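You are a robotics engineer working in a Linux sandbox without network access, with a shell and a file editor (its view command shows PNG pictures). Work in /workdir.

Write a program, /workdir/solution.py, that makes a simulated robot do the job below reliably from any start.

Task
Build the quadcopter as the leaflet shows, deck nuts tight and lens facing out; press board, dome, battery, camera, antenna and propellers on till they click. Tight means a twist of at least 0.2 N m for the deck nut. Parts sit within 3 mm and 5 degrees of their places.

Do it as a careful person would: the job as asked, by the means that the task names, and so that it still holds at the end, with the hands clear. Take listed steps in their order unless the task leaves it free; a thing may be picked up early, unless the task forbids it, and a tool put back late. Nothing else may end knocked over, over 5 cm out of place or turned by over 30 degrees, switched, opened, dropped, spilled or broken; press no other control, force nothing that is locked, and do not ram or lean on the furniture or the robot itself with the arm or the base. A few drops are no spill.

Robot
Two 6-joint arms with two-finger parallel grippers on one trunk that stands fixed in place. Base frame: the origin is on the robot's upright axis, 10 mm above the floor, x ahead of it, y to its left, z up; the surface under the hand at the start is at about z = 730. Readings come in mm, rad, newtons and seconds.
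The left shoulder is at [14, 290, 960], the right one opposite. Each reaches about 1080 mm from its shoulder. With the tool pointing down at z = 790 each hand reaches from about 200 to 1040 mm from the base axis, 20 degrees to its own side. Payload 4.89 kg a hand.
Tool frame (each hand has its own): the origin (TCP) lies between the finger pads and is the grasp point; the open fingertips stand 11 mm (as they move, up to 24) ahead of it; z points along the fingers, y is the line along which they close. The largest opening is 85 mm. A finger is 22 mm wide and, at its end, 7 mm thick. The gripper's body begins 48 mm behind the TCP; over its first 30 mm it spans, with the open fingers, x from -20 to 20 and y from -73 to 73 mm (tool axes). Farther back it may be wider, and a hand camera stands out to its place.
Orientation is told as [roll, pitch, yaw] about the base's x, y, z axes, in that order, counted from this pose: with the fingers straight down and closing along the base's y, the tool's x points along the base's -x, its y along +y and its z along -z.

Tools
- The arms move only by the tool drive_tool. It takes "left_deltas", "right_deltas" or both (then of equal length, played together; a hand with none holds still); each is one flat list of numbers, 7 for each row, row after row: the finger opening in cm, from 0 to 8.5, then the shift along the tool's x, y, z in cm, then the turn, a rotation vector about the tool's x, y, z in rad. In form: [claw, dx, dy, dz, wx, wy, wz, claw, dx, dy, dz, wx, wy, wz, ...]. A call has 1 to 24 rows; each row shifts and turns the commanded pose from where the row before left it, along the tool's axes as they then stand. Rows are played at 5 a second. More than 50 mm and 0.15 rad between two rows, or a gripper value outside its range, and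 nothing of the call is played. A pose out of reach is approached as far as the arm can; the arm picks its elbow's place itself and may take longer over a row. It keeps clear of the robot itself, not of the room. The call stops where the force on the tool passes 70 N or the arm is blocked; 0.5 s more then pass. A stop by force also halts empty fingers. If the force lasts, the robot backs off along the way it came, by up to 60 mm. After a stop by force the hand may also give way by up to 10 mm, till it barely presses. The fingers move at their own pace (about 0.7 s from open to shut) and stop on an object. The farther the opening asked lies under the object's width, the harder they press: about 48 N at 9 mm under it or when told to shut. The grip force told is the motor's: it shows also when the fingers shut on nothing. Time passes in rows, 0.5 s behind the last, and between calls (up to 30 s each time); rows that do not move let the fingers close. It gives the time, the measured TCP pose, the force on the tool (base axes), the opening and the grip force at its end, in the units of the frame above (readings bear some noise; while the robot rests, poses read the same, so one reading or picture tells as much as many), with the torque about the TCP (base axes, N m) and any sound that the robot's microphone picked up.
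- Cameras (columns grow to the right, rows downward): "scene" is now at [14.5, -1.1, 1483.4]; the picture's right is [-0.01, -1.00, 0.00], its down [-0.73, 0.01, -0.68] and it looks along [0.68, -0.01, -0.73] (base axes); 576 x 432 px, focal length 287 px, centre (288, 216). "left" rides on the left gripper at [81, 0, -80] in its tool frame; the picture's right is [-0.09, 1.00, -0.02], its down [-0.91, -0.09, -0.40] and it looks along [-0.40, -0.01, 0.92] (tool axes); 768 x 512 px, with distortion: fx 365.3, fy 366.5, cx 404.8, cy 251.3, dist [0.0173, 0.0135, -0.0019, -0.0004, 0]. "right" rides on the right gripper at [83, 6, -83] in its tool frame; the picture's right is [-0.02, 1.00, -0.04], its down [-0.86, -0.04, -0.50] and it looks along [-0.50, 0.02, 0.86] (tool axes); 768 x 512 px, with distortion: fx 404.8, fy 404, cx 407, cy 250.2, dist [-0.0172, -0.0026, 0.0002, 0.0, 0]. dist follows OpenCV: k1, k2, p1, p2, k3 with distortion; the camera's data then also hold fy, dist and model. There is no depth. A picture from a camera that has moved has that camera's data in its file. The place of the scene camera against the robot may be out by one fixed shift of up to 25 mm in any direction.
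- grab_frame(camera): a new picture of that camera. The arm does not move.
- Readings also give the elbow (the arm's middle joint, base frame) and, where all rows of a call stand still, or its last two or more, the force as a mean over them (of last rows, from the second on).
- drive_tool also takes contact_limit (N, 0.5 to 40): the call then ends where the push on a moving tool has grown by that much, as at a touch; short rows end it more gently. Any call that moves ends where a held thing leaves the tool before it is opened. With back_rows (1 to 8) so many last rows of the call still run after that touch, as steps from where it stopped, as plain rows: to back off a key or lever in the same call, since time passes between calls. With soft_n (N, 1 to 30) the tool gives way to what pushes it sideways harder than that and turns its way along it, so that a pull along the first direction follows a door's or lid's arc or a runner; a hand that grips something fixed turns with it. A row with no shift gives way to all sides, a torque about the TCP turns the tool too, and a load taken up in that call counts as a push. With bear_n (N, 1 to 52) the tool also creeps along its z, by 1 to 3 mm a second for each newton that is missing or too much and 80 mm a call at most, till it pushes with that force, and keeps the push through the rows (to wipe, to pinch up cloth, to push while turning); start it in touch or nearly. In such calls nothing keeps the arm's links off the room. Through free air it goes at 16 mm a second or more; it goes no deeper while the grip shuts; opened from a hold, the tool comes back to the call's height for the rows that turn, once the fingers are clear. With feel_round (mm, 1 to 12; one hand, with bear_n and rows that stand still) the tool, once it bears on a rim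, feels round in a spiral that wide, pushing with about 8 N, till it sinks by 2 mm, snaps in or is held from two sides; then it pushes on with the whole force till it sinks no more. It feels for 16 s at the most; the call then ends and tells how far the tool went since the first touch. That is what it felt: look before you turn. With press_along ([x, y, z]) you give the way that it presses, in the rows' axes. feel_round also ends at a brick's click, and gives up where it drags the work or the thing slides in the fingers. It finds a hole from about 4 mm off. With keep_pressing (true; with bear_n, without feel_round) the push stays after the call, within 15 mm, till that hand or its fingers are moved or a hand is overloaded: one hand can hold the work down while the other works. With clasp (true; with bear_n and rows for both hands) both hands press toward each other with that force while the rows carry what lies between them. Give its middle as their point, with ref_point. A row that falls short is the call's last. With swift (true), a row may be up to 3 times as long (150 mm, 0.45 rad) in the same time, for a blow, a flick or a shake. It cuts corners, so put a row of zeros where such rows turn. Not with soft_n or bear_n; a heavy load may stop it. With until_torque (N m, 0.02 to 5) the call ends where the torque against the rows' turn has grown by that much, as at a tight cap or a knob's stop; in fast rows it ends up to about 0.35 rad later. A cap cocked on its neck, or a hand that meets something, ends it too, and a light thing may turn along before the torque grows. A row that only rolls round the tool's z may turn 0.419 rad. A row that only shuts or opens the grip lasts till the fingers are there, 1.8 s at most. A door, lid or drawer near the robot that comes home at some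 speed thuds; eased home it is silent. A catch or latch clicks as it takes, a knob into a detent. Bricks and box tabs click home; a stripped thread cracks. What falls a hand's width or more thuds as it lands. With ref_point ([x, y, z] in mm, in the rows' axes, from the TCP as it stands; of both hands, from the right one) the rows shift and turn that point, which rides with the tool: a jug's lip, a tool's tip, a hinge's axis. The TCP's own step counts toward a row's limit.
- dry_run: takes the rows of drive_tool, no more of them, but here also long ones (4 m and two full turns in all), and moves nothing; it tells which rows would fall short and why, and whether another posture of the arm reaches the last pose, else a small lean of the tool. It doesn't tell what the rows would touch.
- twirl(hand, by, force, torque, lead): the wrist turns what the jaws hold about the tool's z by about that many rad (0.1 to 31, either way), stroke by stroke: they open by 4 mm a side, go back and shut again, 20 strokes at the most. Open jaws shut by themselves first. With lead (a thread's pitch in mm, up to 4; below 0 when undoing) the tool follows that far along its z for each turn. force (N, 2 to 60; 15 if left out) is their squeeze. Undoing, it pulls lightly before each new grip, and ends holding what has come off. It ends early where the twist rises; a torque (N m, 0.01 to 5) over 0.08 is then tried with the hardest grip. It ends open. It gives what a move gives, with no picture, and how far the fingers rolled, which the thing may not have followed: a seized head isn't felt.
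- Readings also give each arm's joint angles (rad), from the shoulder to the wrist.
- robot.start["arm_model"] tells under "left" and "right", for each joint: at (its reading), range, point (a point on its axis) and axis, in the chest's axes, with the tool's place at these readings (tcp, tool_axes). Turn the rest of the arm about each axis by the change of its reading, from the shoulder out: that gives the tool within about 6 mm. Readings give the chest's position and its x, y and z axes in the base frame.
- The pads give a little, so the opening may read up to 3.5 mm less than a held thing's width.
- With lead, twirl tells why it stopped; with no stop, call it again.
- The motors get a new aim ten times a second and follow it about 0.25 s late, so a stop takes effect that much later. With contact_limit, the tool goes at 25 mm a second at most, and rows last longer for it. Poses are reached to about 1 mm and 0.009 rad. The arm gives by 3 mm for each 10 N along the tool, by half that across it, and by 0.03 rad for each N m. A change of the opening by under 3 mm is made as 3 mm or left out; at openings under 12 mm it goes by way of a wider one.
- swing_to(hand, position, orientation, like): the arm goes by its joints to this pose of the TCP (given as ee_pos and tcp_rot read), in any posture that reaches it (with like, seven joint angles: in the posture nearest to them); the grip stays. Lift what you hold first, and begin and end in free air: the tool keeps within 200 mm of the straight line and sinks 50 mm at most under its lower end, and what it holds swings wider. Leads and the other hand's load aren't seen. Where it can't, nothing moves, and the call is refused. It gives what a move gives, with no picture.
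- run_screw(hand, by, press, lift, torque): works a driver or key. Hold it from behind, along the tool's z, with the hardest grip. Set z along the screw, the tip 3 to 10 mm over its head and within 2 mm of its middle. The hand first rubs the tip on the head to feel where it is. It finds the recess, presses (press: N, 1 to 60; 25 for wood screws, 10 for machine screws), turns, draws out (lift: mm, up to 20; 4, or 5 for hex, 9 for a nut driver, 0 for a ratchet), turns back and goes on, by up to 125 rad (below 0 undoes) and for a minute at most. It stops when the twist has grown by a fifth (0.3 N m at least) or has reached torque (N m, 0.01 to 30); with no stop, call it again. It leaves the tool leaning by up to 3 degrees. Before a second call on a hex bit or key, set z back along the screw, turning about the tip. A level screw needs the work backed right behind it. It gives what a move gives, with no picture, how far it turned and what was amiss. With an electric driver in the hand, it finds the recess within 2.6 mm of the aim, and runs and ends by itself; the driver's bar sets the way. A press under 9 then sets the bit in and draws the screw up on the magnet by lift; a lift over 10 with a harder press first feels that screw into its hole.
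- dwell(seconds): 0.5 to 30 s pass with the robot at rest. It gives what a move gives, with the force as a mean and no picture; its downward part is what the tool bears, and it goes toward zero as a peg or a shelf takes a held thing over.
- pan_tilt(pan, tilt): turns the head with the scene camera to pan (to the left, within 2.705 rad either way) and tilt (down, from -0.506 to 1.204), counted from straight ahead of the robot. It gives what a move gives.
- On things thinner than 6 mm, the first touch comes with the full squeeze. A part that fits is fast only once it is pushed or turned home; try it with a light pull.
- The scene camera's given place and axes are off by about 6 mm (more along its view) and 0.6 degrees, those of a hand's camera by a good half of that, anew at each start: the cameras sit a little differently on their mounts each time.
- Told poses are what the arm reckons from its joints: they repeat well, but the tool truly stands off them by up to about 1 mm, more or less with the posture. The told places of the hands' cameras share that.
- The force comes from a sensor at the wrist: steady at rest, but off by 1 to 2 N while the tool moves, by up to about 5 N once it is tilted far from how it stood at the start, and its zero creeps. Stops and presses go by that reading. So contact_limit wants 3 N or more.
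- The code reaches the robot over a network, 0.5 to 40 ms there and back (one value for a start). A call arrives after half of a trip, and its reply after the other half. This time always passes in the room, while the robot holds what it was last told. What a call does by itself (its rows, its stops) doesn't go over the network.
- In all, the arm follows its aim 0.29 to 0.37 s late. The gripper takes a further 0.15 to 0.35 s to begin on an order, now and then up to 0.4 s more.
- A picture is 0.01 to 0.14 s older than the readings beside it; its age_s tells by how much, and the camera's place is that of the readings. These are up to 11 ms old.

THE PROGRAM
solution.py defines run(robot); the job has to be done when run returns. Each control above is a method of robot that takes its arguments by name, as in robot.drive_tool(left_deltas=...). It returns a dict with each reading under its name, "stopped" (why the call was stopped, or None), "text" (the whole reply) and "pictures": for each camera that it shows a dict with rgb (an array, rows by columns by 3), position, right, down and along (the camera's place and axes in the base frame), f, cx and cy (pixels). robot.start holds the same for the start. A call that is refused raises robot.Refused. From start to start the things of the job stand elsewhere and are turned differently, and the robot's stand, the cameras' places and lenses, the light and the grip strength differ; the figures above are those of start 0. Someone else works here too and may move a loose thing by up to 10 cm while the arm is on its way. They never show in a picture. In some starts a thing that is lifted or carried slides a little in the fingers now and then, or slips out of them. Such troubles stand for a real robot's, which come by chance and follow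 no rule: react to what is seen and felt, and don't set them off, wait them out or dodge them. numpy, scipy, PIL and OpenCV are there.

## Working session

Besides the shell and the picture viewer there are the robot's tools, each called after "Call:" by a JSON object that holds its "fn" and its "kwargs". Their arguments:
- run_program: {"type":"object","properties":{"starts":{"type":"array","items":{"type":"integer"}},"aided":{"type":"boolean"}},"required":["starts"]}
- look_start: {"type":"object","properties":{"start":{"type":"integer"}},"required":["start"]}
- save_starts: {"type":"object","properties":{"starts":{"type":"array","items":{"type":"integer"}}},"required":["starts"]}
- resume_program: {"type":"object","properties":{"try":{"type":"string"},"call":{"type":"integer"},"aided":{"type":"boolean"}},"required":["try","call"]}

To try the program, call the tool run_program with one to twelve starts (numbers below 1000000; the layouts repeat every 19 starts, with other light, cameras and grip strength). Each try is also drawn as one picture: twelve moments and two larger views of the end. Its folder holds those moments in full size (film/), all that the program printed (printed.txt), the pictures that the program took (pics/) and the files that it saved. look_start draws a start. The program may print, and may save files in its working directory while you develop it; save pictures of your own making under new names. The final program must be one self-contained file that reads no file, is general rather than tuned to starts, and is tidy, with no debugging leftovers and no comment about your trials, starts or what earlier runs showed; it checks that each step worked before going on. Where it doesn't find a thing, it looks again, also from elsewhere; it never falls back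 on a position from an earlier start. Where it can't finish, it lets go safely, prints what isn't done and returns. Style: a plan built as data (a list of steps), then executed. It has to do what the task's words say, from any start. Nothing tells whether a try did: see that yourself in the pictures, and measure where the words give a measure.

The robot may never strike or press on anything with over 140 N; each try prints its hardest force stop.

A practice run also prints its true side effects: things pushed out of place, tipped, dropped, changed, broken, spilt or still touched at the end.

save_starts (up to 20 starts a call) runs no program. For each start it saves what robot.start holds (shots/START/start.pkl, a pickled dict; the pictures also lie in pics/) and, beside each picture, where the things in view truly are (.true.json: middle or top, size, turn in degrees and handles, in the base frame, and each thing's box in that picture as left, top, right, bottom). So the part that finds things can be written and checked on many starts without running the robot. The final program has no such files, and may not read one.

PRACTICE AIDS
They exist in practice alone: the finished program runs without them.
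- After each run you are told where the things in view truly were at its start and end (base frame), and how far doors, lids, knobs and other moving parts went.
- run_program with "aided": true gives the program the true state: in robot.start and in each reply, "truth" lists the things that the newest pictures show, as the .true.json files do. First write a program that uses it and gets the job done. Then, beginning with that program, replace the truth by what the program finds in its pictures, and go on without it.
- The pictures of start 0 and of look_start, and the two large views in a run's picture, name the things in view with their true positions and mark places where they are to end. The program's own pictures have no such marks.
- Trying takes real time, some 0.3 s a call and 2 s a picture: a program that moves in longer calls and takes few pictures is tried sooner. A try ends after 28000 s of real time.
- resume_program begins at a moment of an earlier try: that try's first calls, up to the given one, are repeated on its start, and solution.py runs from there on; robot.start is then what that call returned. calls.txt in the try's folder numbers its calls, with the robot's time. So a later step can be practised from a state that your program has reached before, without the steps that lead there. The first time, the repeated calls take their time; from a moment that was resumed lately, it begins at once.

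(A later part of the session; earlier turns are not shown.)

```bash
cd /workdir && wc -l src/* && cat src/g_handle.py
```

```text
   178 src/a_geom.py
   135 src/b_parts.py
   213 src/c_view.py
    73 src/d_table.py
   295 src/e_find.py
   157 src/e_hunt.py
   247 src/f_hand.py
   463 src/g_handle.py
   390 src/h_build.py
    66 src/i_plan.py
  2217 total


# ----------------------------------------------------------------------------
# Looking about, and moving parts about the table
# ----------------------------------------------------------------------------

TABLE_Z = 735.0  # only a first guess
CARRY = 72.0  # the hand and its load travel this high above the table
STATIONS = ((480, 500), (690, 420), (690, 150), (680, -120), (480, -60), (480, 220))  # survey places, y to the hand's own side
SURVEY_Z = 1030.0
ASPECTS = ((-1.5, 0), (-0.7, -0.4), (0, 0.25), (0.7, -0.4), (1.5, 0))  # the hand's yaw and pitch for close pictures
SIGHT = np.array([-np.sin(0.28), 0.0, np.cos(0.28)])  # where a hand's camera sees best, in the tool's axes
LEANS = np.radians([0, 20, -20, 38, -38, 50, -50, 62, -62, 74, -74])  # of the tool from the vertical
MARGIN = 9.0  # the fingers open this much wider than the part


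@dataclass
class Way:
    """How a hand takes a part, where it puts it, and which parts are in its way."""
    cost: float
    hand: Hand
    part: Part
    grip: np.ndarray
    width: float
    goal: np.ndarray
    blockers: list


NO_WAY = Way(np.inf, *[None] * 6)


class Handler:
    """Both hands, and what they know of the table."""

    def __init__(self, robot):
        self.hands = [Hand(robot, "right", -1), Hand(robot, "left", 1)]
        self.table = Table(TABLE_Z, 1.0)
        self.active = self.hands[0]
        self.loose = [kind for kind in LOOSE for _ in range(kind.count)]
        self.site = np.zeros_like(self.table.mat)  # the cells to keep clear for building
        self.snags = []  # tool poses at which a grasp has failed

    @property
    def frame(self):
        """The frame with all that is fitted to it, as one part."""
        return next((part for part in self.table.parts if part.kind is FRAME), None)

    @property
    def missing(self):
        """The kinds of the loose parts whose places are not known."""
        return list((Counter(self.loose) - Counter(part.kind for part in self.table.parts)).elements())

    # Moving

    def travel(self, hand, pose, opening=None):
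        """Go to a tool pose by a route over everything on the table, with the other hand out of the way."""
        for other in self.hands:
            if other is not hand and not other.steadying and pose is not hand.parking and apart(other.pose, other.parking)[0] > 20:
                self.travel(other, other.parking)
        self.active, points = hand, self.bulk(hand)
        height = max(self.over(hand, tool)[2, 3] for tool in [hand.aim, *hand.route(pose, 0, 0)])

        def room(poses):
            return min(self.table.room(apply(tool, points[::5])).min() for tool in poses)

        wanted = min(10.0, room([shift(z=max(0.0, height - end[2, 3])) @ end for end in (hand.aim, pose)]) - 1)
        for lift, bow in ((0, 0), (0, 60), (0, 140), (WALL_HEIGHT - CARRY + 20, 0)):
            route = hand.route(pose, height + lift, bow)
            if room([pose] * (len(route) < 2) + [tool for tool in route if tool[2, 3] > height - 1] or [pose]) >= wanted:
                break
        stopped = hand.drive(route, opening, rest=1)
        if not stopped and 2 < apart(hand.pose, pose)[0] < 20:
            stopped = hand.line(pose, rest=1)
        if stopped or apart(hand.pose, pose)[0] > 5:
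            raise Setback(f"the {hand.side} hand did not get where it was sent ({stopped or 'it fell short'})")

    def bulk(self, hand):
        """Points on a hand and its load, in the tool's axes."""
        load = [apply(hand.held.pose, hand.held.shape.corners)] if hand.held else []
        return np.vstack([hand.outline(hand.width), oblong(11, 12, fingertip(0)), *load])

    def over(self, hand, pose):
        """The tool pose at travelling height above a pose."""
        return shift(z=self.table.z + CARRY - apply(pose, self.bulk(hand))[:, 2].min()) @ pose

    def viewpoint(self, hand, target, yaw, pitch):
        """A free tool pose within reach from which the hand's camera sees a point from close by, or None."""
        pose = turn(z=yaw) @ DOWN @ turn(y=pitch)
        pose[:3, 3] = target - pose[:3, :3] @ (hand.mount[:3, 3] + 220 * SIGHT)
        pose[2, 3] = max(pose[2, 3], self.over(hand, pose)[2, 3] + 10)
        for _ in range(14):
            if hand.chain.solve(pose) is None:
                pose = shift(*15 * unit(np.array([600, hand.sign * 300]) - pose[:2, 3]), 10) @ pose
            elif self.table.room(apply(pose, hand.outline(WIDE))).min() < 20:
                pose = shift(-12, 0, 10) @ pose
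            else:
                return pose
        return None

    # Looking

    def look_from(self, hand, poses):
        views = []
        for pose in poses:
            if pose is not None:
                self.travel(hand, pose, WIDE)
                views.append(hand.look())
        return views

    def look_over(self, hand):
        """Pictures of the hand's half of the table."""
        return self.look_from(hand, [shift(x, hand.sign * y, SURVEY_Z) @ DOWN for x, y in STATIONS])

    def look_round(self, hand, point):
        """Close pictures of a point from several sides."""
        return self.look_from(hand, [self.viewpoint(hand, point, yaw, pitch) for yaw, pitch in ASPECTS])

    def get_bearings(self):
        """Find the frame, and on it the cameras' true places, the kit's size and the table's height; then find the rest."""
        surveys = [self.look_over(hand) for hand in self.hands]
        views = sum(surveys, [])
        rough = spot_frame(views, TABLE_Z)
        if rough is None:
            raise Setback("the frame is not to be seen")
        self.table.outline([Sheet(view, TABLE_Z) for view in views])
        fits = []
        for hand, survey in zip(self.hands[::-1], surveys[::-1]):
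            close = self.look_round(hand, apply(rough, (-11, 0, 14)))
            hand.correction, pose, scale, score = calibrate(in_sight(close + survey, sized_frame(1.0), rough), rough)
            dbg("calibrated", hand.side, P6(hand.correction), P6(pose), scale, score)  #DBG
            if score < 0.25:
                raise Setback("the pictures of the frame do not agree")
            fits.append((pose[2, 3], scale))
            for view in survey:
                view.pose = view.told @ hand.correction
        self.table = Table(*np.mean(fits, axis=0))
        self.table.parts = [Part(FRAME, self.table.shapes[FRAME], levelled(pose, self.table.z))]
        sheets = [Sheet(view, self.table.z) for view in views]
        self.table.outline(sheets)
        self.table.spot(self.loose, sheets)
        self.table.outline(sheets)
        self.table.chart(sheets)
        dbg_table(self)  #DBG

    def review(self, views):
        """Bring the known parts' poses up to date with new pictures, and forget those parts that are gone."""
        for part in list(self.table.parts):
            near = in_sight(views, part.shape, part.pose, 0.6)[:3]
            if len(near) < 2 or self.table.follow(part, near):
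                continue
            if part.kind is not FRAME:
                self.table.parts.remove(part)
            else:
                self.refind(part, near)

    def refind(self, frame, views):
        """Find the frame after it has moved. With its arms on, it looks much the same after each quarter turn."""
        self.table.parts.remove(frame)
        fit = Part(FRAME, frame.shape, frame.pose, score=0.0)
        for span, swing in ((30, 0.6), (130, np.pi)):
            pose = align(views, frame.shape, frame.pose, span, 1.5 + span / 50, swing) if fit.score < SURE else fit.pose
            poses = [align(views, frame.shape, pose @ turn(z=k * np.pi / 2), 5, 1, 0.06) for k in range(4)]
            fit = max(fit, *(self.table.settle(replace(frame, pose=pose), views) for pose in poses), key=lambda part: part.score)
        dbg("REFIND", fit.score, P6(inverse(frame.pose) @ fit.pose))  #DBG
        if fit.score < FAIR and (found := Hunt(self.table, views, frame.middle).find(FRAME, frame.shape)):
            fit = self.table.settle(found, views)
        self.table.parts.append(fit if fit.score > FAIR else frame)

    def examine(self, place):
        """Look closely at what lies about a place, and hunt there for the missing parts. Gives the doubtful finds."""
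        hand = max(self.hands, key=lambda hand: hand.sign * place[1] + 120 * (hand is self.active))
        dbg("EXAMINE", place)  #DBG
        views, doubtful = self.look_round(hand, np.r_[place[:2], self.table.z + 20]), []
        self.review(views)
        for kind in self.missing if views else ():
            if found := Hunt(self.table, views, place).find(kind, self.table.shapes[kind]):
                (self.table.parts if found.score > CLEAR else doubtful).append(replace(self.table.settle(found, views), score=found.score))
        return doubtful

    def survey(self, sought=None, doubtful=()):
        """Look the whole table over again; then, while parts are missing, look closely wherever one of them may be.
        If a kind is sought and not clearly found, the best doubtful find has to do."""
        views = [view for hand in self.hands for view in self.look_over(hand)]
        self.review(views)
        sheets = [Sheet(view, self.table.z) for view in views]
        self.table.chart(sheets)
        for place in self.table.leads(self.missing, sheets)[:5] + [self.frame.middle]:
            if self.missing:
                doubtful = [*doubtful, *self.examine(place)]
        if found := best((part.score - 0.1 * sum(norm(snag[:3, 3] - part.middle) < 60 for snag in self.snags), part)
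                         for part in doubtful if part.kind is sought and sought in self.missing):
            self.table.parts.append(found[1])
        self.table.chart(sheets)
        dbg_table(self)  #DBG

    def parts_of(self, kind):
        if not any(part.kind is kind for part in self.table.parts):
            self.survey(kind)
        parts = [part for part in self.table.parts if part.kind is kind]
        if not parts:
            raise Setback(f"no {kind.name} is to be seen")
        return parts

    # Choosing a hand and a grip

    def grips(self, listed):
        """Tool poses in a part's axes, each with its width."""
        scale = self.table.scale
        return [(shift(x * scale, 0, z * scale + fingertip(width * scale)) @ turn(z=np.radians(angle + flip)) @ DOWN, width * scale)
                for x, z, width, angle in listed for flip in (0, 180)]

    def pinches(self, part):
        """Like grips, but from all sides, for a part that lies anyhow."""
        level = np.arctan2(part.pose[2, 0], -part.pose[2, 1])
        for x, z, width, axis in part.kind.pinches:
            point, width = apply(part.pose, self.table.scale * np.array([x, 0, z])), self.table.scale * width
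            lines = [(part.pose @ turn(z=level + np.radians(angle)))[:3, 0] for angle in ALL_ROUND] if axis == ROUND else [part.pose[:3, axis]]
            shut, opened = gripper(round(width)), gripper(round(width + MARGIN))
            for line, sign, lean, depth in itertools.product([line for line in lines if abs(line[2]) < 0.75], SIGNS, LEANS, (2.5, 7)):
                square, along = shift(*point), unit(line * line[2] - UP)
                square[:3, :3] = np.column_stack([np.cross(sign * line, along), sign * line, along])
                for aside in (5 * np.sin(2 * lean), 5, -5):
                    tool = square @ turn(y=lean) @ shift(aside, 0, depth - fingertip(width))
                    tool = shift(z=max(0.0, self.table.z + 1 - apply(tool, np.vstack([shut.corners, opened.corners]))[:, 2].min())) @ tool
                    across, _, ahead = apply(inverse(tool), point)
                    points = apply(inverse(tool) @ part.pose, part.shape.points)
                    gap = min(part.distance(apply(tool, opened.points)).min(), opened.distance(points).min(), shut.distance(points).min() + 1.5)
                    if abs(across) < 10 and ahead < fingertip(width) - 0.5 and gap > 0.3:
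                        yield inverse(part.pose) @ tool, width
                        break

    def strain(self, hand, pose, opening, part):
        """How awkward it is to come at a part with the tool at a pose, and which other parts the hand would touch."""
        joints, points = hand.chain.solve(pose), apply(pose, hand.outline(opening))
        if joints is None or any(hand.chain.solve(near) is None for near in (shift(z=CARRY + 20) @ pose, pose @ shift(z=-CARRY))):
            return np.inf, []
        wrist = np.vstack([joint + lathe([(45, -55), (60, 0)], sides=8) for joint in hand.chain.forward(joints)[1][3:5]])
        cost, blockers = 0.02 * joints[-1] ** 2 + 2 * max(0.0, 1 - self.table.room(np.vstack([points, wrist])).min() / 12) ** 2, []
        points = np.vstack([points - back * pose[:3, 2] for back in (0, CARRY / 2, CARRY)])
        points = points[points[:, 2] < self.table.z + CARRY]
        leeway = np.interp(norm(points - pose[:3, 3]), (30, 100), (0, 9))
        if wrist[:, 2].min() < self.table.z + CARRY or (points[:, 2] - leeway < self.table.z + 0.2).any():
            return np.inf, []
        for other in self.table.around(pose[:3, 3], part, reach=100 + 150 * tilt(pose @ DOWN)):
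            gap, beside = ((other.distance(points + lift * UP) - leeway).min(initial=99) for lift in (0, 4))
            cost += min(2, max(0, 1 - beside / 5)) ** 2
            if gap < (0.3 if other.kind is FRAME else 1.5):
                blockers.append(other)
        return cost + 10 * len(blockers) + 100 * (self.frame in blockers), blockers

    def grasps(self, part, grips):
        """The ways to take a part, as yet with no goal."""
        for hand, (grip, width) in itertools.product(self.hands, grips):
            cost, blockers = self.strain(hand, part.pose @ grip, width + MARGIN, part)
            cost += 0.3 * (hand is not self.active)
            cost += sum(3 * (distance < 8 and angle < 0.4) for distance, angle in (apart(snag, part.pose @ grip) for snag in self.snags))
            if cost < np.inf:
                yield Way(cost, hand, part, grip, width, None, blockers)

    def onward(self, way, goal, extra=0.0):
        """The way with a goal."""
        cost, blockers = self.strain(way.hand, goal @ way.grip, way.width + MARGIN, way.part)
        return replace(way, cost=way.cost + cost + extra, goal=goal, blockers=way.blockers + blockers)

    def free_spots(self, part, place):
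        """Places off the site where there is room to put a part down, from the handiest one on."""
        taken = (self.site | ~self.table.mat | (self.table.clutter < 8) | (self.table.wall < 50)).astype(np.uint8)
        for other in self.table.parts:
            if other is not part or not part.rests:
                paint(taken, apply(other.pose, other.shape.corners))
        lack = np.maximum(0, part.shape.radius + 28 - distances(taken > 0))
        cost = norm(GRID - place[:2]) + 0.7 * norm(GRID - [580, np.clip(place[1], -300, 300)]) + 15 * lack + 1e4 * (lack > 18)
        for _ in range(8):
            spot = GRID.reshape(-1, 2)[cost.argmin()]
            if cost.min() < 1e4:
                yield spot
            cost[norm(GRID - spot) < 60] = np.inf

    def upturned(self, way, lean):
        """The way with, as its goal, the pose on the table that is as upright as a tool with that lean can make it."""
        rest = way.part.kind.rests[0]
        spin = swivel((rest @ way.grip)[:3, 2], -UP)
        left = max(0.0, norm(spin) - lean)
        goal = turn(*unit(spin) * left) @ rest @ shift(*-way.part.shape.middle)
        tool, bottom = goal @ way.grip, apply(goal, way.part.shape.corners)[:, 2].min()
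        fingers = np.vstack([gripper(round(way.width + margin)).corners for margin in (0, MARGIN)])
        drop = max(0.0, bottom + 0.5 - apply(tool, fingers)[:, 2].min())
        cost = 1.5 * (left > 0) + 4 * left + 0.3 * drop + abs(tool[2, 1]) + 2 + tool[2, 2] + (way.part.pose @ way.grip)[2, 2]
        return replace(way, cost=way.cost + cost, goal=shift(z=self.table.z + drop - bottom) @ goal)

    def way_up(self, part, grips, spots, found=NO_WAY):
        """The best way to take a part and put it down on one of some spots as upright as may be, if it beats a found one."""
        drafts = [self.upturned(way, lean) for way in self.grasps(part, grips) for lean in LEANS[3::2]]
        for way in sorted({(way.hand, way.goal.tobytes(), way.grip.tobytes()): way for way in drafts}.values(), key=lambda way: way.cost)[:80]:
            for (rank, spot), angle in itertools.product(enumerate(spots), np.arange(8) * np.pi / 4):
                if way.cost + 0.3 * rank < found.cost - 0.05:
                    found = cheapest([found, self.onward(way, shift(*spot) @ turn(z=angle) @ way.goal, 0.3 * rank)]) or found
        return found

    def way_aside(self, part):
        """The best way to a free spot, or None. It brings the part upright or, where that is hard, turns it so that it is easier."""
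        spots = list(self.free_spots(part, part.middle))
        plain = self.way_up(part, self.grips(part.kind.grips * (tilt(part.pose) < 0.6)), spots)
        if plain.cost < 1.5:
            return plain
        pinches = list(self.pinches(part))
        ways = [self.way_up(part, pinches, spots, replace(plain, cost=plain.cost - 1))]
        lift = cheapest(replace(way, cost=way.cost + tilt(part.pose @ way.grip @ DOWN) + 2) for way in self.grasps(part, pinches))
        if lift and spots and not part.upright and ways[0].cost > lift.cost + 1:
            lying = self.table.rested(part.kind, shift(*-part.middle) @ part.pose)
            for goal in (shift(*spots[0]) @ turn(z=angle) @ lying for angle in np.arange(5) * 0.4 * np.pi):
                ways.append(self.onward(lift, goal, self.way_up(replace(part, pose=goal), pinches, spots[:2]).cost))
        return cheapest(ways)

    # Taking and putting down

    def pick(self, way):
        """Take a part, and see how it sits in the hand."""
        hand, part = way.hand, way.part
        dbg("pick", part.kind.name, hand.side, way.cost, P6(part.pose), "grip", P6(way.grip @ DOWN))  #DBG
        tool, views = part.pose @ way.grip, []

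        def snag(reason):
            self.snags.append(part.pose @ way.grip)
            self.table.parts.remove(part)
            hand.lost = part
            return Setback(reason)

        try:
            self.travel(hand, tool @ shift(z=-np.clip((self.over(hand, tool) - tool)[2, 3], 45, CARRY)), way.width + MARGIN)
        except Setback as setback:
            raise snag(setback) from None
        for standoff in (min(36, fingertip(way.width) + 6 - apply(inverse(way.grip), part.shape.corners)[:, 2].min()), 0):
            views.append(hand.look())
            if not self.table.follow(part, views, least=FAIR if part.rests else FAINT) or not self.table.shows(views[-1], part):
                raise snag(f"the {part.kind.name} is not where it was")
            if hand.feel(part.pose @ way.grip @ shift(z=-standoff)) > 2.2:
                raise snag(f"the fingers met something on their way to the {part.kind.name}")
        if hand.clamp(way.width, frail=part.kind is DOME) > (3 if part.upright else 5.5):
            raise snag(f"the {part.kind.name} is not well between the fingers")
        view = hand.look()
        self.table.follow(part, [view], 2, least=FAINT)
        self.table.parts.remove(part)
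        hand.held, hand.held_width = replace(part, pose=inverse(view.tool) @ part.pose), hand.width
        dbg("in hand", P6(way.grip @ hand.held.pose))  #DBG
        out = self.way_out(hand)
        if out.any():
            hand.feel(shift(*out) @ hand.aim)
        hand.rise(20)

    def way_out(self, hand):
        """The shortest level shift after which the held part can be lifted without catching on another."""
        points = apply(hand.pose, np.vstack([apply(hand.held.pose, hand.held.shape.points[::3]), hand.outline(hand.width)]))
        points, others = points[points[:, 2] < self.table.z + CARRY], self.table.around(hand.pose[:3, 3])

        def catches(out):
            path = [*np.linspace(0, out, 5)[1:], *(out + height * UP for height in range(4, 40, 4))]
            return sum((other.distance(points + step) < -1).sum() for step in path for other in others)

        if catches(np.zeros(3)) < 4:
            return np.zeros(3)
        return min(lathe([(0, 0), (8, 1), (16, 1), (28, 1), (45, 1)], sides=12)[11:], key=lambda out: catches(out) + 0.2 * norm(out))

    def regard(self, hand):
        """Take a picture and update from it how the part sits in the hand; give the view, with that part as a blocker."""
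        view, part = hand.look(), hand.held
        pose, pads = view.tool @ part.pose, view.tool @ turn(x=np.pi / 2)
        found = refine([view], [(part.shape, pose)], (1, 0.001, 1, 1e-5, 1e-5, 1e-5), axes=pads)
        score = edge_score([view], part.shape, found) / part.kind.crisp
        dbg("regard", score, P6(inverse(view.tool) @ found @ inverse(part.pose)))  #DBG
        if score < FAIR or apart(pose, found)[0] > 0.5:
            slid = align([view], part.shape, pose, 8, 0.8, 0.25, axes=pads)
            slid = refine([view], [(part.shape, slid)], (1, 2, 0.3, 0.002, 0.01, 0.1), axes=pads, prior=pose)
            dbg("slid?", edge_score([view], part.shape, slid) / part.kind.crisp, P6(inverse(view.tool) @ slid @ inverse(part.pose)))  #DBG
            doubt = 0.03 + 0.02 * apart(found, slid)[0]
            score, found = best([(score, found), (edge_score([view], part.shape, slid) / part.kind.crisp - doubt, slid)])
            dbg("SLID", score, P6(inverse(view.tool) @ found @ inverse(part.pose)))  #DBG
        if score < FAINT:
            raise Setback(f"the {part.kind.name} has shifted in the fingers")
        part.pose = inverse(view.tool) @ found
        view.blockers.append((part.shape, found, 1.0))
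        return view

    def let_go(self, hand):
        """Open the fingers and draw them back; give the part as it should then lie."""
        part = hand.part_with()
        hand.grip(hand.held_width + MARGIN)
        hand.back_off(40)
        return part

    def release(self, hand):
        """Let a part go on the table, and see how it comes to lie."""
        part = self.let_go(hand)
        steady = part.kind is FRAME or (part.pose @ inverse(part.kind.rests[0]))[2, 2] > 0.97
        if steady:
            self.table.parts.append(part)
        if not steady or not self.table.follow(part, [hand.look()]):
            self.examine(part.middle)

    def move(self, way, depth=0):
        """Carry out a way, or else clear the first part that is in it."""
        for blocker in way.blockers:
            if blocker.kind is not FRAME and depth < 3:
                return self.set_aside(blocker, depth + 1)
        hand = way.hand
        self.pick(way)
        self.travel(hand, self.over(hand, way.goal @ way.grip))
        self.regard(hand)
        tool = way.goal @ inverse(hand.held.pose)
        dbg("put", P6(way.goal), np.degrees(tilt(way.goal)), np.degrees(tilt(tool @ DOWN)))  #DBG
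        if hand.feel(shift(z=5) @ tool) > 2 or hand.feel(shift(z=-4) @ tool, 8) > 8:
            raise Setback(f"something is in the way of the {way.part.kind.name}")
        self.release(hand)
        if self.missing and not way.part.rests and way.part.kind is PLATE:
            self.examine(way.part.middle)

    def set_aside(self, part, depth=0):
        way = self.way_aside(part)
        if way is None:
            raise Setback(f"there is no way to move the {part.kind.name}")
        self.move(way, depth)

    def stand_clear(self):
        """Get the hands off the work and empty."""
        for hand in sorted(self.hands, key=lambda hand: hand.steadying):
            hand.take(hand.robot.dwell(seconds=0.5))
            hand.resync()
            hand.steadying = False
            if norm(hand.force) > 5:
                hand.ease()
            if not hand.held and hand.opening < hand.width - 2:
                hand.grip(hand.width + MARGIN)
            hand.rise(max(0.0, (self.over(hand, hand.aim) - hand.aim)[2, 3]))
        for hand in self.hands:
            if hand.held:
                self.unload(hand)

    def unload(self, hand):
        """Lower what the hand holds on to a free spot till it touches, and let go."""
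        middle = apply(hand.pose, hand.held.middle)
        for spot in self.free_spots(hand.held, middle):
            pose = self.over(hand, shift(*spot - middle[:2]) @ hand.pose)
            if self.strain(hand, shift(z=5 - CARRY) @ pose, hand.width + MARGIN, None)[0] < 5:
                self.travel(hand, pose)
                break
        hand.feel(shift(z=-CARRY - 10) @ self.over(hand, hand.aim), 15)
        self.release(hand)

    def recover(self):
        """After a setback: get the hands clear, and find out how things lie now."""
        lost, self.active.lost = self.active.lost, None
        place = lost.middle if lost else self.active.pose[:3, 3]
        if lost and lost.kind is FRAME:
            self.table.parts.append(replace(lost, pose=levelled(lost.pose, self.table.z)))
        self.stand_clear()
        if self.frame:
            doubtful = self.examine(place)
            if not lost or lost.kind in self.missing:
                self.survey(lost and lost.kind, doubtful)


def cheapest(ways):
    return min((way for way in ways if way.cost < np.inf), key=lambda way: way.cost, default=None)
```

```bash
cd /workdir && cat src/h_build.py src/i_plan.py
```

```text
# ----------------------------------------------------------------------------
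# Building
# ----------------------------------------------------------------------------

SITE_REACH = 780.0  # how far the frame may be from either arm's upright axis
TIGHT = 0.2  # N m
STROKE = 2.8  # the wrist turns a nut from minus to plus this angle
FORCES = (12, 22, 32, 42, 52)  # a part is pressed with one after the other till it clicks


@dataclass(frozen=True, eq=False)
class Seat:
    """Where a part goes on its host, which is another seat's part or else the frame."""
    kind: Kind
    pose: np.ndarray
    lead: float  # at this height above its seat the part meets its pegs or rim
    play: float  # at this height it is safely on them
    host: "Seat" = None
    tips: bool = False  # pressing the part home would tip the frame, unless the other hand holds that down
    bay: tuple = ()  # half the length and width of a part that goes into a square rim


def footprint(pose):
    """Convex outlines that cover the finished quadcopter and the fingers that work on it."""
    return [apply(pose, oblong(118, 52, at=(-9, 0))), *(apply(pose @ turn(z=sign * np.pi / 4), oblong(145, 34)) for sign in SIGNS)]


def painted(outlines):
    layer = np.zeros(GRID.shape[:2], np.uint8)
    for outline in outlines:
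        paint(layer, outline)
    return layer > 0


class Builder(Handler):
    """The steps of the plan."""

    def __init__(self, robot):
        super().__init__(robot)
        self.fitted = {}  # for each seat, its part's pose in the frame's axes
        self.fast = set()  # the seats whose parts have clicked or are screwed down
        self.rigid = False  # the arms and the plate have been measured as the nuts hold them

    # The site

    def site_costs(self, poses, trapped):
        """For poses of the frame: how far each lacks room, is awkward for the hands or needs things moved."""
        table, origin, centres = self.table, shift(600), poses[:, :2, 3]
        points = GRID[::4, ::4][painted(footprint(origin))[::4, ::4]] - origin[:2, 3]
        spots = cells(points @ poses[:, :2, :2].transpose(0, 2, 1) + centres[:, None]).astype(np.float32)
        cost = np.maximum(0, 6 - sample(table.clutter, spots).min(1)) + np.maximum(0, sample(distances(table.mat), spots).max(1) - 5)
        cost += 0.2 * np.maximum(0, 170 - sample(table.wall, cells(centres))) + 0.004 * norm(centres - [620, 0])
        cost += sum(np.maximum(0, norm(centres - hand.chain.points[0, :2]) - SITE_REACH) for hand in self.hands)
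        cost += 20 * np.maximum(0, np.abs((poses[:, :2, 0] * unit(centres)).sum(1)) - 0.55)
        moves = [apart(levelled(self.frame.pose, table.z), pose) for pose in poses]
        cost += [(0.7 + len(self.fitted)) * (distance > 0.1) + 0.004 * distance + 0.3 * angle for distance, angle in moves]
        for part in table.parts:
            if part.kind is not FRAME:
                gap = sample(distances(painted([apply(part.pose, part.shape.corners)])), spots).min(1)
                cost += 100 * (gap < 15) if part is trapped else gap < 6
        return cost

    def choose_site(self, trapped):
        """A pose for the frame with room round it, with an end toward each hand and with few parts to be moved."""
        now = levelled(self.frame.pose, self.table.z)
        places = np.array([shift(x, y, self.table.z) for x in range(430, 800, 10) for y in range(-290, 300, 10)])
        batches = [now[None]] + [places @ turn(z=heading(now) + angle) for angle in np.radians(np.arange(-90, 91, 15))]
        cost = np.concatenate([self.site_costs(poses, trapped) for poses in batches])
        dbg("site", cost.min(), cost[0], P6(np.vstack(batches)[cost.argmin()]), "frame", P6(self.frame.pose))  #DBG
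        return np.vstack(batches)[cost.argmin()]

    def intruders(self):
        """The loose parts on the site."""
        return [part for part in self.table.parts if part.kind is not FRAME and (painted([apply(part.pose, part.shape.corners)]) & self.site).any()]

    def take_site(self, trapped=None):
        """Make room and put the frame there, away from a part that may be trapped under it."""
        site = self.choose_site(trapped)
        self.site = painted(footprint(site))
        for _ in range(24):
            distance, angle = apart(site, self.frame.pose)
            if self.intruders() or tilt(self.frame.pose) > 0.6:
                self.set_aside([*self.intruders(), self.frame][0])
            elif distance < 4 and angle < 0.04 and self.frame.rests:
                return
            elif way := cheapest(self.onward(way, site) for way in self.grasps(self.frame, self.grips(FRAME.grips))):
                self.move(way)
            else:
                self.set_aside(self.frame)
        raise Setback("the frame does not get to its site")

    def set_out(self, _):
        """Put the frame where both hands can work on it, and see that all else still lies where it did."""
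        self.take_site()
        self.survey()

    # What is fitted

    def place_of(self, seat):
        """The pose that a seat's part is to have."""
        host = self.frame.pose @ self.fitted.get(seat.host, np.eye(4))
        return host @ shift(*(self.table.scale - 1) * seat.pose[:3, 3]) @ seat.pose

    def spins(self, seat):
        """The turns in which a part fits its seat."""
        folds = seat.kind.folds or 12
        return [turn(z=2 * np.pi * k / folds) for k in range(folds)]

    def bodies(self, *but):
        """The frame (seat None) and the fitted parts, but for some, as blockers."""
        return [(self.table.shapes[seat.kind if seat else FRAME], self.frame.pose @ pose, -0.1)
                for seat, pose in {None: np.eye(4), **self.fitted}.items() if seat not in but]

    def record(self, seat, pose):
        """Make a part one with the frame or, with no pose, count it as loose again."""
        if pose is None:
            del self.fitted[seat]
        else:
            spin = min(self.spins(seat), key=lambda spin: apart(pose @ spin, self.place_of(seat))[1])
            self.fitted[seat] = inverse(self.frame.pose) @ pose @ spin
        self.loose = list((Counter({kind: kind.count for kind in LOOSE}) - Counter(seat.kind for seat in self.fitted)).elements())
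        members = [(FRAME, np.eye(4))] + [(seat.kind, pose) for seat, pose in self.fitted.items()]
        self.frame.shape = Shape(*([apply(pose, self.table.scale * corners) for kind, pose in members for corners in kind.solids[group]]
                                   for group in range(3)), pitch=2.5)

    def locate(self, views, seat, reaches=(5, 3, 2, 1.5)):
        """The pose of the bare frame (seat None) or of one fitted part, which has some play on it."""
        shape, pose = self.table.shapes[seat.kind if seat else FRAME], self.frame.pose @ self.fitted.get(seat, np.eye(4))
        found = refine(views, [(shape, pose)], RESTING, reaches, self.bodies(seat))
        dbg("host", seat and seat.kind.name, P6(inverse(pose) @ found), edge_score(views, shape, found, self.bodies(seat)))  #DBG
        return found

    def measure(self, _):
        """See from all round just where the nuts have clamped the arms and the plate."""
        views = self.look_round(self.active, self.frame.middle)
        if not self.table.follow(self.frame, views, 10, 0.2):
            raise Setback("the quadcopter is not where it was")
        poses = {seat: self.locate(views, seat) for seat in (None, *self.fitted)}
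        self.frame.pose = poses.pop(None)
        for seat, pose in poses.items():
            self.record(seat, pose)
            dbg("measured", seat.kind.name, P6(inverse(self.place_of(seat)) @ pose))  #DBG
        self.rigid = True

    def sight(self, view, seat):
        """Find the quadcopter in a picture and then, more exactly, the seat's host. Gives the pose for the seat's part."""
        view.blockers += [(gripper(round(hand.width)), hand.pose, 3) for hand in self.hands if hand.steadying]
        if not any(self.table.follow(self.frame, [view], *search) for search in ((5, 0.06), (20, 0.4), (2, 0, FAINT))):
            raise Setback("the quadcopter is not where it was")
        if seat.host:
            self.fitted[seat.host] = inverse(self.frame.pose) @ self.locate([view], seat.host)
        elif not self.rigid:
            self.frame.pose = self.locate([view], None, (2, 1.5))
        return self.place_of(seat)

    def sits(self, views, seat):
        """Whether pictures show a fitted part on its seat."""
        shape, others = self.table.shapes[seat.kind], self.bodies(seat) + [part.body() for part in self.intruders()]
        found = self.frame.pose @ self.fitted[seat]
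        if len(views) > 1:
            found = align(views, shape, found, 2, 0.7, 0.06, others)
        found = refine(views, [(shape, found)], (0.1, 0.1, 2, 0.003, 0.003, 0.05), (5, 3, 2, 1.5), others)
        score, gap = edge_score(views, shape, found, others) / seat.kind.crisp, (found - self.place_of(seat))[2, 3]
        dbg("INSPECT", seat.kind.name, score, P6(inverse(self.place_of(seat)) @ found))  #DBG
        return score > FAIR and gap < (2.5 if seat in self.fast else seat.play)

    def inspect(self, hand, seat):
        """After a hand has let a fitted part go: note whether it has clicked, and see that it sits."""
        if "snap" in hand.heard:
            self.fast.add(seat)
        view = hand.look()
        self.sight(view, seat)
        if not self.sits([view], seat):
            raise Setback(f"the {seat.kind.name} does not seem to sit on its seat")

    def review(self, views):
        """Also see that the parts that only lie on their seats still do."""
        super().review(views)
        for seat in [seat for seat in self.fitted if seat not in self.fast]:
            pose = self.frame.pose @ self.fitted[seat]
            near = [view for view in in_sight(views, self.table.shapes[seat.kind], pose) if norm(view.eye - pose[:3, 3]) < 300]
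            if len(near) > 1 and not self.sits(near, seat):
                self.record(seat, None)

    # Laying a part on its seat

    def fetch(self, seat):
        """Take a part for a seat, after setting it straight or clearing the way if need be. None if one lies on the seat."""
        for _ in range(12):
            self.site, place = painted(footprint(self.frame.pose)), self.place_of(seat)
            parts = sorted(self.intruders(), key=lambda part: (part.kind is seat.kind, -part.middle[2]))[:1] or self.parts_of(seat.kind)
            for part in self.table.parts:
                if part.kind is seat.kind and self.lies_on(part, seat):
                    self.table.parts.remove(part)
                    return self.record(seat, part.pose)
            grasps = [way for part in parts if part.kind is seat.kind and part.upright for way in self.grasps(part, self.grips(part.kind.grips))]
            way = cheapest(self.onward(way, place @ spin, 0.004 * norm((place @ spin @ way.grip @ way.hand.mount - self.frame.pose)[:2, 3]))
                           for way in sorted(grasps, key=lambda way: way.cost)[:8] for spin in self.spins(seat))
            if way and not way.blockers:
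                cramp = min(grasp.cost for grasp in grasps)
                detour = cramp > 2.5 and self.way_aside(way.part)
                if detour and detour.cost < cramp - 2:
                    self.move(detour)
                    continue
                self.pick(way)
                return way
            part = way.blockers[0] if way and self.frame not in way.blockers else parts[0]
            way = self.way_aside(part)
            if way and self.frame not in way.blockers:
                self.move(way)
            else:
                self.take_site(part)
        raise Setback(f"there is no way to bring the {seat.kind.name} to its seat")

    def lies_on(self, part, seat):
        """Whether a loose part has come to lie on its seat's pegs or in its rim."""
        miss = inverse(self.place_of(seat)) @ part.pose
        askew = seat.kind.folds in (1, 2) and min(apart(miss, spin)[1] for spin in self.spins(seat)) > 0.07
        return norm(miss[:2, 3]) < 1.5 and miss[2, 3] < seat.play and tilt(miss) < 0.1 and not askew

    def home_in(self, hand, goal):
        """Bring the held part to a pose, as nearly as the arm's steps of a millimetre allow."""
        hand.line(goal @ inverse(hand.held.pose), 40, rest=1)
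        for _ in range(3):
            miss = (goal - hand.pose @ hand.held.pose)[:2, 3]
            if np.abs(miss).max() < 0.6:
                break
            hand.line(shift(*miss.round()) @ hand.aim, rest=1)

    def hook_in(self, hand, seat, goal):
        """Dip one corner of the held part into its bay, draw it into the bay's own corner and tip the part level there."""
        half, goal = self.table.scale * np.array(seat.bay), inverse(self.frame.pose) @ goal
        signs = np.array(max(CORNERS, key=lambda signs: norm(apply(goal, [*half * signs, 0]))))
        corner, lean = goal @ shift(*half * signs), np.cross(UP, [*2.1 * signs / half, 0])

        def tool(reach, height, share):
            return self.frame.pose @ about(corner, [*reach * signs, height, *lean * share]) @ goal @ inverse(hand.held.pose)

        hand.feel(tool(-2.5, 8, 1))
        if hand.feel(tool(-2.5, 2.3, 1), 15) < 1.2:
            hand.feel(tool(1.5, 2.3, 1), 8)
            self.sight(self.regard(hand), seat)
            dbg("HOOKED", P6(inverse(self.frame.pose @ corner) @ hand.pose @ hand.held.pose @ shift(*half * signs))[:3] * [*signs, 1])  #DBG
            hand.drive([tool(1.2, 2.3, share) for share in np.linspace(1, 0, 7)], rest=1, contact_limit=8)
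        if tilt(hand.aim @ hand.held.pose) > 0.03:
            hand.line(tool(0, seat.lead + 2, 0), 30, rest=1)

    def enter(self, way, seat):
        """Lower the held part on to its pegs or into its rim."""
        hand, spin, lead = way.hand, inverse(self.place_of(seat)) @ way.goal, seat.lead * self.table.scale
        self.travel(hand, self.over(hand, way.goal @ inverse(hand.held.pose)))
        goal = self.sight(self.regard(hand), seat) @ spin
        if hand.feel(shift(z=lead + 4) @ goal @ inverse(hand.held.pose)) > 2:
            raise Setback(f"something is in the way of the {seat.kind.name}")
        hand.heard = ""

        def gap():
            return 0.0 if "snap" in hand.heard else (hand.pose @ hand.held.pose - goal)[2, 3]

        for offset in [(0, 0), (0, 0), *ring(0.8, sides=4), *ring(1.4, sides=8)]:
            goal = shift(*offset[:2]) @ self.sight(self.regard(hand), seat) @ spin
            if seat.bay:
                self.hook_in(hand, seat, goal)
            else:
                self.home_in(hand, shift(z=lead + 2) @ goal)
            hand.feel(shift(z=-gap() - 2) @ hand.aim, 8)
            if gap() > seat.play:
                hand.bear(8)
            dbg("GAP", seat.kind.name, np.array(offset[:2]), P6(inverse(shift(*-np.array(offset[:2])) @ goal) @ hand.pose @ hand.held.pose), gap())  #DBG
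            if gap() <= seat.play:
                goal = self.sight(self.regard(hand), seat) @ spin
                dbg("ENTERED", P6(inverse(goal) @ hand.pose @ hand.held.pose))  #DBG
                if "snap" in hand.heard or gap() <= seat.play + 1 and norm((hand.pose @ hand.held.pose - goal)[:2, 3]) < 2:
                    return
            hand.line(shift(z=lead + 3 - gap()) @ hand.pose, 40, rest=1)
        raise Setback(f"the {seat.kind.name} does not go on to its seat")

    def lay(self, seat, push=False):
        """Put a part on its seat and, if told so, push it home before letting go."""
        way = seat not in self.fitted and self.fetch(seat)
        if not way:
            return
        self.enter(way, seat)
        self.push_home(way.hand, seat, FORCES * push)
        miss = inverse(self.place_of(seat)) @ self.let_go(way.hand).pose
        self.record(seat, self.place_of(seat) @ shift(z=seat.lead * (seat.play > seat.lead)) @ turn(z=heading(miss)))
        self.inspect(way.hand, seat)

    # Making it fast

    def push_home(self, hand, seat, forces):
        """Bear ever harder on a part till it clicks or the fingers slide over it, and ease off."""
        level = hand.pose[2, 3]
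        for force in forces:
            if "snap" not in hand.heard and hand.pose[2, 3] > level - 5:
                hand.bear(force, 5)
                dbg("PRESS", seat.kind.name, force, hand.pose[2, 3] - level, hand.force, hand.heard)  #DBG
        hand.ease()

    def approach(self, seat, grips):
        """Bring a free hand over a fitted part, with its camera away from the other hand. Gives the way that it takes."""
        part = Part(seat.kind, self.table.shapes[seat.kind], shift(z=3) @ self.frame.pose @ self.fitted[seat])
        ways = [way for way in self.grasps(part, grips) if not way.hand.steadying]
        for way in ways:
            tool = part.pose @ way.grip
            way.cost += 0.2 * apart(way.hand.pose, tool)[1] - 0.05 * sum(apart(hand.pose, tool @ way.hand.mount)[0] for hand in self.hands if hand.steadying)
        if not (way := cheapest(ways)):
            raise Setback(f"the {seat.kind.name} is out of reach")
        self.travel(way.hand, shift(z=35) @ part.pose @ way.grip, way.width and way.width + MARGIN)
        self.sight(way.hand.look(), seat)
        return way

    def steady(self, seat):
        """Keep the frame from tipping or turning: the hand on the side away from a seat grips a motor there and bears on it."""
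        scale, place, centre = self.table.scale, self.place_of(seat)[:3, 3], self.frame.pose[:3, 3]
        helper = max(self.hands, key=lambda hand: hand.sign * np.cross(place, centre)[2])
        motors = [pose @ shift(scale * (MOTOR_RADIUS - HOLES_RADIUS), 0, 15 * scale) for arm, pose in self.fitted.items()
                  if arm.kind in (RED_ARM, YELLOW_ARM) and pose[0, 3] * seat.pose[0, 3] < 0]
        grips = [(motor @ turn(y=lean) @ turn(z=np.pi) @ DOWN @ shift(z=-fingertip(24 * scale)), 24 * scale) for motor in motors for lean in (0.45, 0.33)]
        ways = [replace(way, cost=way.cost - helper.sign * np.cross(unit(place), apply(self.frame.pose @ way.grip, -200 * UP))[2] / 200)
                for way in self.grasps(self.frame, grips) if way.hand is helper]
        dbg("steady", helper.side, [way.cost for way in ways])  #DBG
        if not (way := cheapest(ways)):
            self.take_site()
            raise Setback("no motor was within reach to hold the frame by")
        self.travel(helper, self.frame.pose @ way.grip @ shift(z=-45), way.width + MARGIN)
        self.sight(helper.look(), seat)
        if helper.feel(self.frame.pose @ way.grip) > 3:
            raise Setback("the fingers met something on their way to hold the frame")
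        if helper.clamp(way.width) > 3:
            raise Setback("the motor is not well between the fingers")
        helper.bear(14 if seat.tips else 5, keep_pressing=True)
        helper.steadying = True

    def press_on(self, seat):
        """Put a part on its seat and press it till it clicks: between the fingers, or else with their tips."""
        fresh = seat not in self.fitted and not seat.tips
        self.lay(seat, fresh)
        crown = self.table.shapes[seat.kind].corners[:, 2].max() / self.table.scale
        for listed in (seat.kind.grips, [(0, crown, 0, angle) for angle in ALL_ROUND])[fresh:]:
            if seat in self.fast:
                return
            if seat.tips:
                self.steady(seat)
            way = self.approach(seat, self.grips(listed))
            way.hand.heard = ""
            if way.hand.feel(shift(z=2 if way.width else -2) @ self.frame.pose @ self.fitted[seat] @ way.grip, 20) > seat.play + 2:
                raise Setback(f"the fingers met something on their way to the {seat.kind.name}")
            way.hand.clamp(way.width, frail=seat.kind is DOME)
            self.push_home(way.hand, seat, FORCES)
            self.stand_clear()
            self.inspect(way.hand, seat)
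        if seat not in self.fast:
            print(f"The {seat.kind.name} sits on its seat and was pressed with full force, but no click was heard.")

    def screw_on(self, seat):
        """Put a nut on its stud, run it down stroke by stroke, the last ones slowly, and make it tight."""
        quick = 5 * (seat not in self.fitted)
        self.lay(seat)
        if seat in self.fast:
            return
        self.steady(seat)
        way = self.approach(seat, self.grips([(0, 7.5, 20, angle) for angle in ALL_ROUND]))
        hand, seated, twist = way.hand, False, 0.0
        for stroke in range(14):
            hand.roll(-STROKE)
            hand.feel(shift(*(self.sight(hand.look(), seat) @ way.grip)[:3, 3]) @ turn(z=heading(hand.aim @ DOWN)) @ DOWN)
            zero, level = hand.twist, hand.pose[2, 3]
            if hand.clamp(way.width) > 3:
                raise Setback("the deck nut is not between the fingers")
            zero = (zero + hand.twist) / 2
            hand.bear(8, 3)
            seated = seated or hand.roll(STROKE, 0.4 if stroke < quick else 0.12, bear_n=8, until_torque=0.12)
            while seated and hand.wrist < STROKE - 0.1 and twist < 1.6 * TIGHT and hand.pose[2, 3] > level - 3:
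                hand.roll(hand.wrist + 0.06, rest=1, bear_n=8)
                twist = max(twist, hand.twist - zero)
            dbg("STROKE", hand.pose[2, 3] - level, hand.wrist, twist)  #DBG
            hand.ease()
            hand.grip(way.width + MARGIN)
            if twist > 1.35 * TIGHT:
                break
            hand.rise(6)
        else:
            raise Setback("the deck nut does not get tight")
        self.record(seat, self.place_of(seat))
        self.fast |= set(self.fitted)
        self.stand_clear()
        self.inspect(hand, seat)


# ----------------------------------------------------------------------------
# The plan
# ----------------------------------------------------------------------------

TRIES = 10


@dataclass(frozen=True)
class Step:
    text: str
    action: callable
    seat: Seat = None


def make_plan():
    """The steps in the leaflet's order. The frame's x points to its camera bay."""
    motors = ((YELLOW_ARM, YELLOW_PROPELLER, 45), (RED_ARM, RED_PROPELLER, 135), (YELLOW_ARM, YELLOW_PROPELLER, -135), (RED_ARM, RED_PROPELLER, -45))
    arms = [Seat(kind, turn(z=np.radians(angle)) @ shift(HOLES_RADIUS, 0, FRAME_TOP), 7.5, 2.5) for kind, _, angle in motors]
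    plate = Seat(PLATE, shift(z=ARM_TOP), 10.5, 2.5)
    nuts = [Seat(NUT, shift(sign * STUD_X, 0, DECK_TOP), 5.2, 7) for sign in SIGNS]
    clicking = [Seat(BOARD, shift(z=BOSS_TOP - ARM_TOP), 6, 4, plate),
                Seat(DOME, shift(z=DECK_TOP - ARM_TOP), 4.5, 3, plate),
                Seat(ANTENNA, shift(ANTENNA_X, 0, FRAME_TOP) @ turn(z=np.pi / 2), 8, 5, tips=True),
                Seat(CAMERA, shift(CAMERA_X, 0, FRAME_TOP), 4.8, 3.3, tips=True, bay=(10, 10)),
                Seat(BATTERY, shift(BATTERY_X, 0, FRAME_TOP) @ turn(z=np.pi / 2), 4.8, 3.3, tips=True, bay=(28, 12))]
    clicking += [Seat(kind, shift(MOTOR_RADIUS - HOLES_RADIUS, 0, MOTOR_TOP - FRAME_TOP), 7.8, 5, arm) for (_, kind, _), arm in zip(motors, arms)]
    return [Step("find the parts", lambda builder, _: builder.get_bearings()),
            Step("set out the frame", Builder.set_out),
            *(Step(f"lay a {seat.kind.name} on the frame", Builder.lay, seat) for seat in (*arms, plate)),
            *(Step("screw a deck nut on", Builder.screw_on, seat) for seat in nuts),
            Step("look the clamped arms over", Builder.measure),
            *(Step(f"press the {seat.kind.name} on", Builder.press_on, seat) for seat in clicking)]


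def run(robot):
    builder, plan, done, setbacks = Builder(robot), make_plan(), set(), Counter()
    dbg_begin(builder, plan, done)  #DBG

    def left():
        return [step for step in plan if step not in done or step.seat and step.seat not in builder.fitted]

    def attempt(action, *arguments):
        try:
            action(*arguments)
        except (Setback, robot.Refused) as setback:
            print(f"Setback: {setback}")
            dbg_setback(setback)  #DBG
            return False
        return True

    in_order = True
    in_order = OPT.get("in_order", True)  #DBG
    while left() and setbacks[step := left()[0]] < TRIES:
        dbg_step(builder, step, in_order)  #DBG
        if not in_order:
            in_order = attempt(builder.recover)
        elif in_order := attempt(step.action, builder, step.seat):
            done.add(step)
        setbacks[step] += not in_order
    if left():
        any(attempt(builder.stand_clear) for _ in range(3))
        print("Not done:", "; ".join(step.text for step in left()))
    for hand in builder.hands:
        attempt(builder.travel, hand, hand.parking)
```

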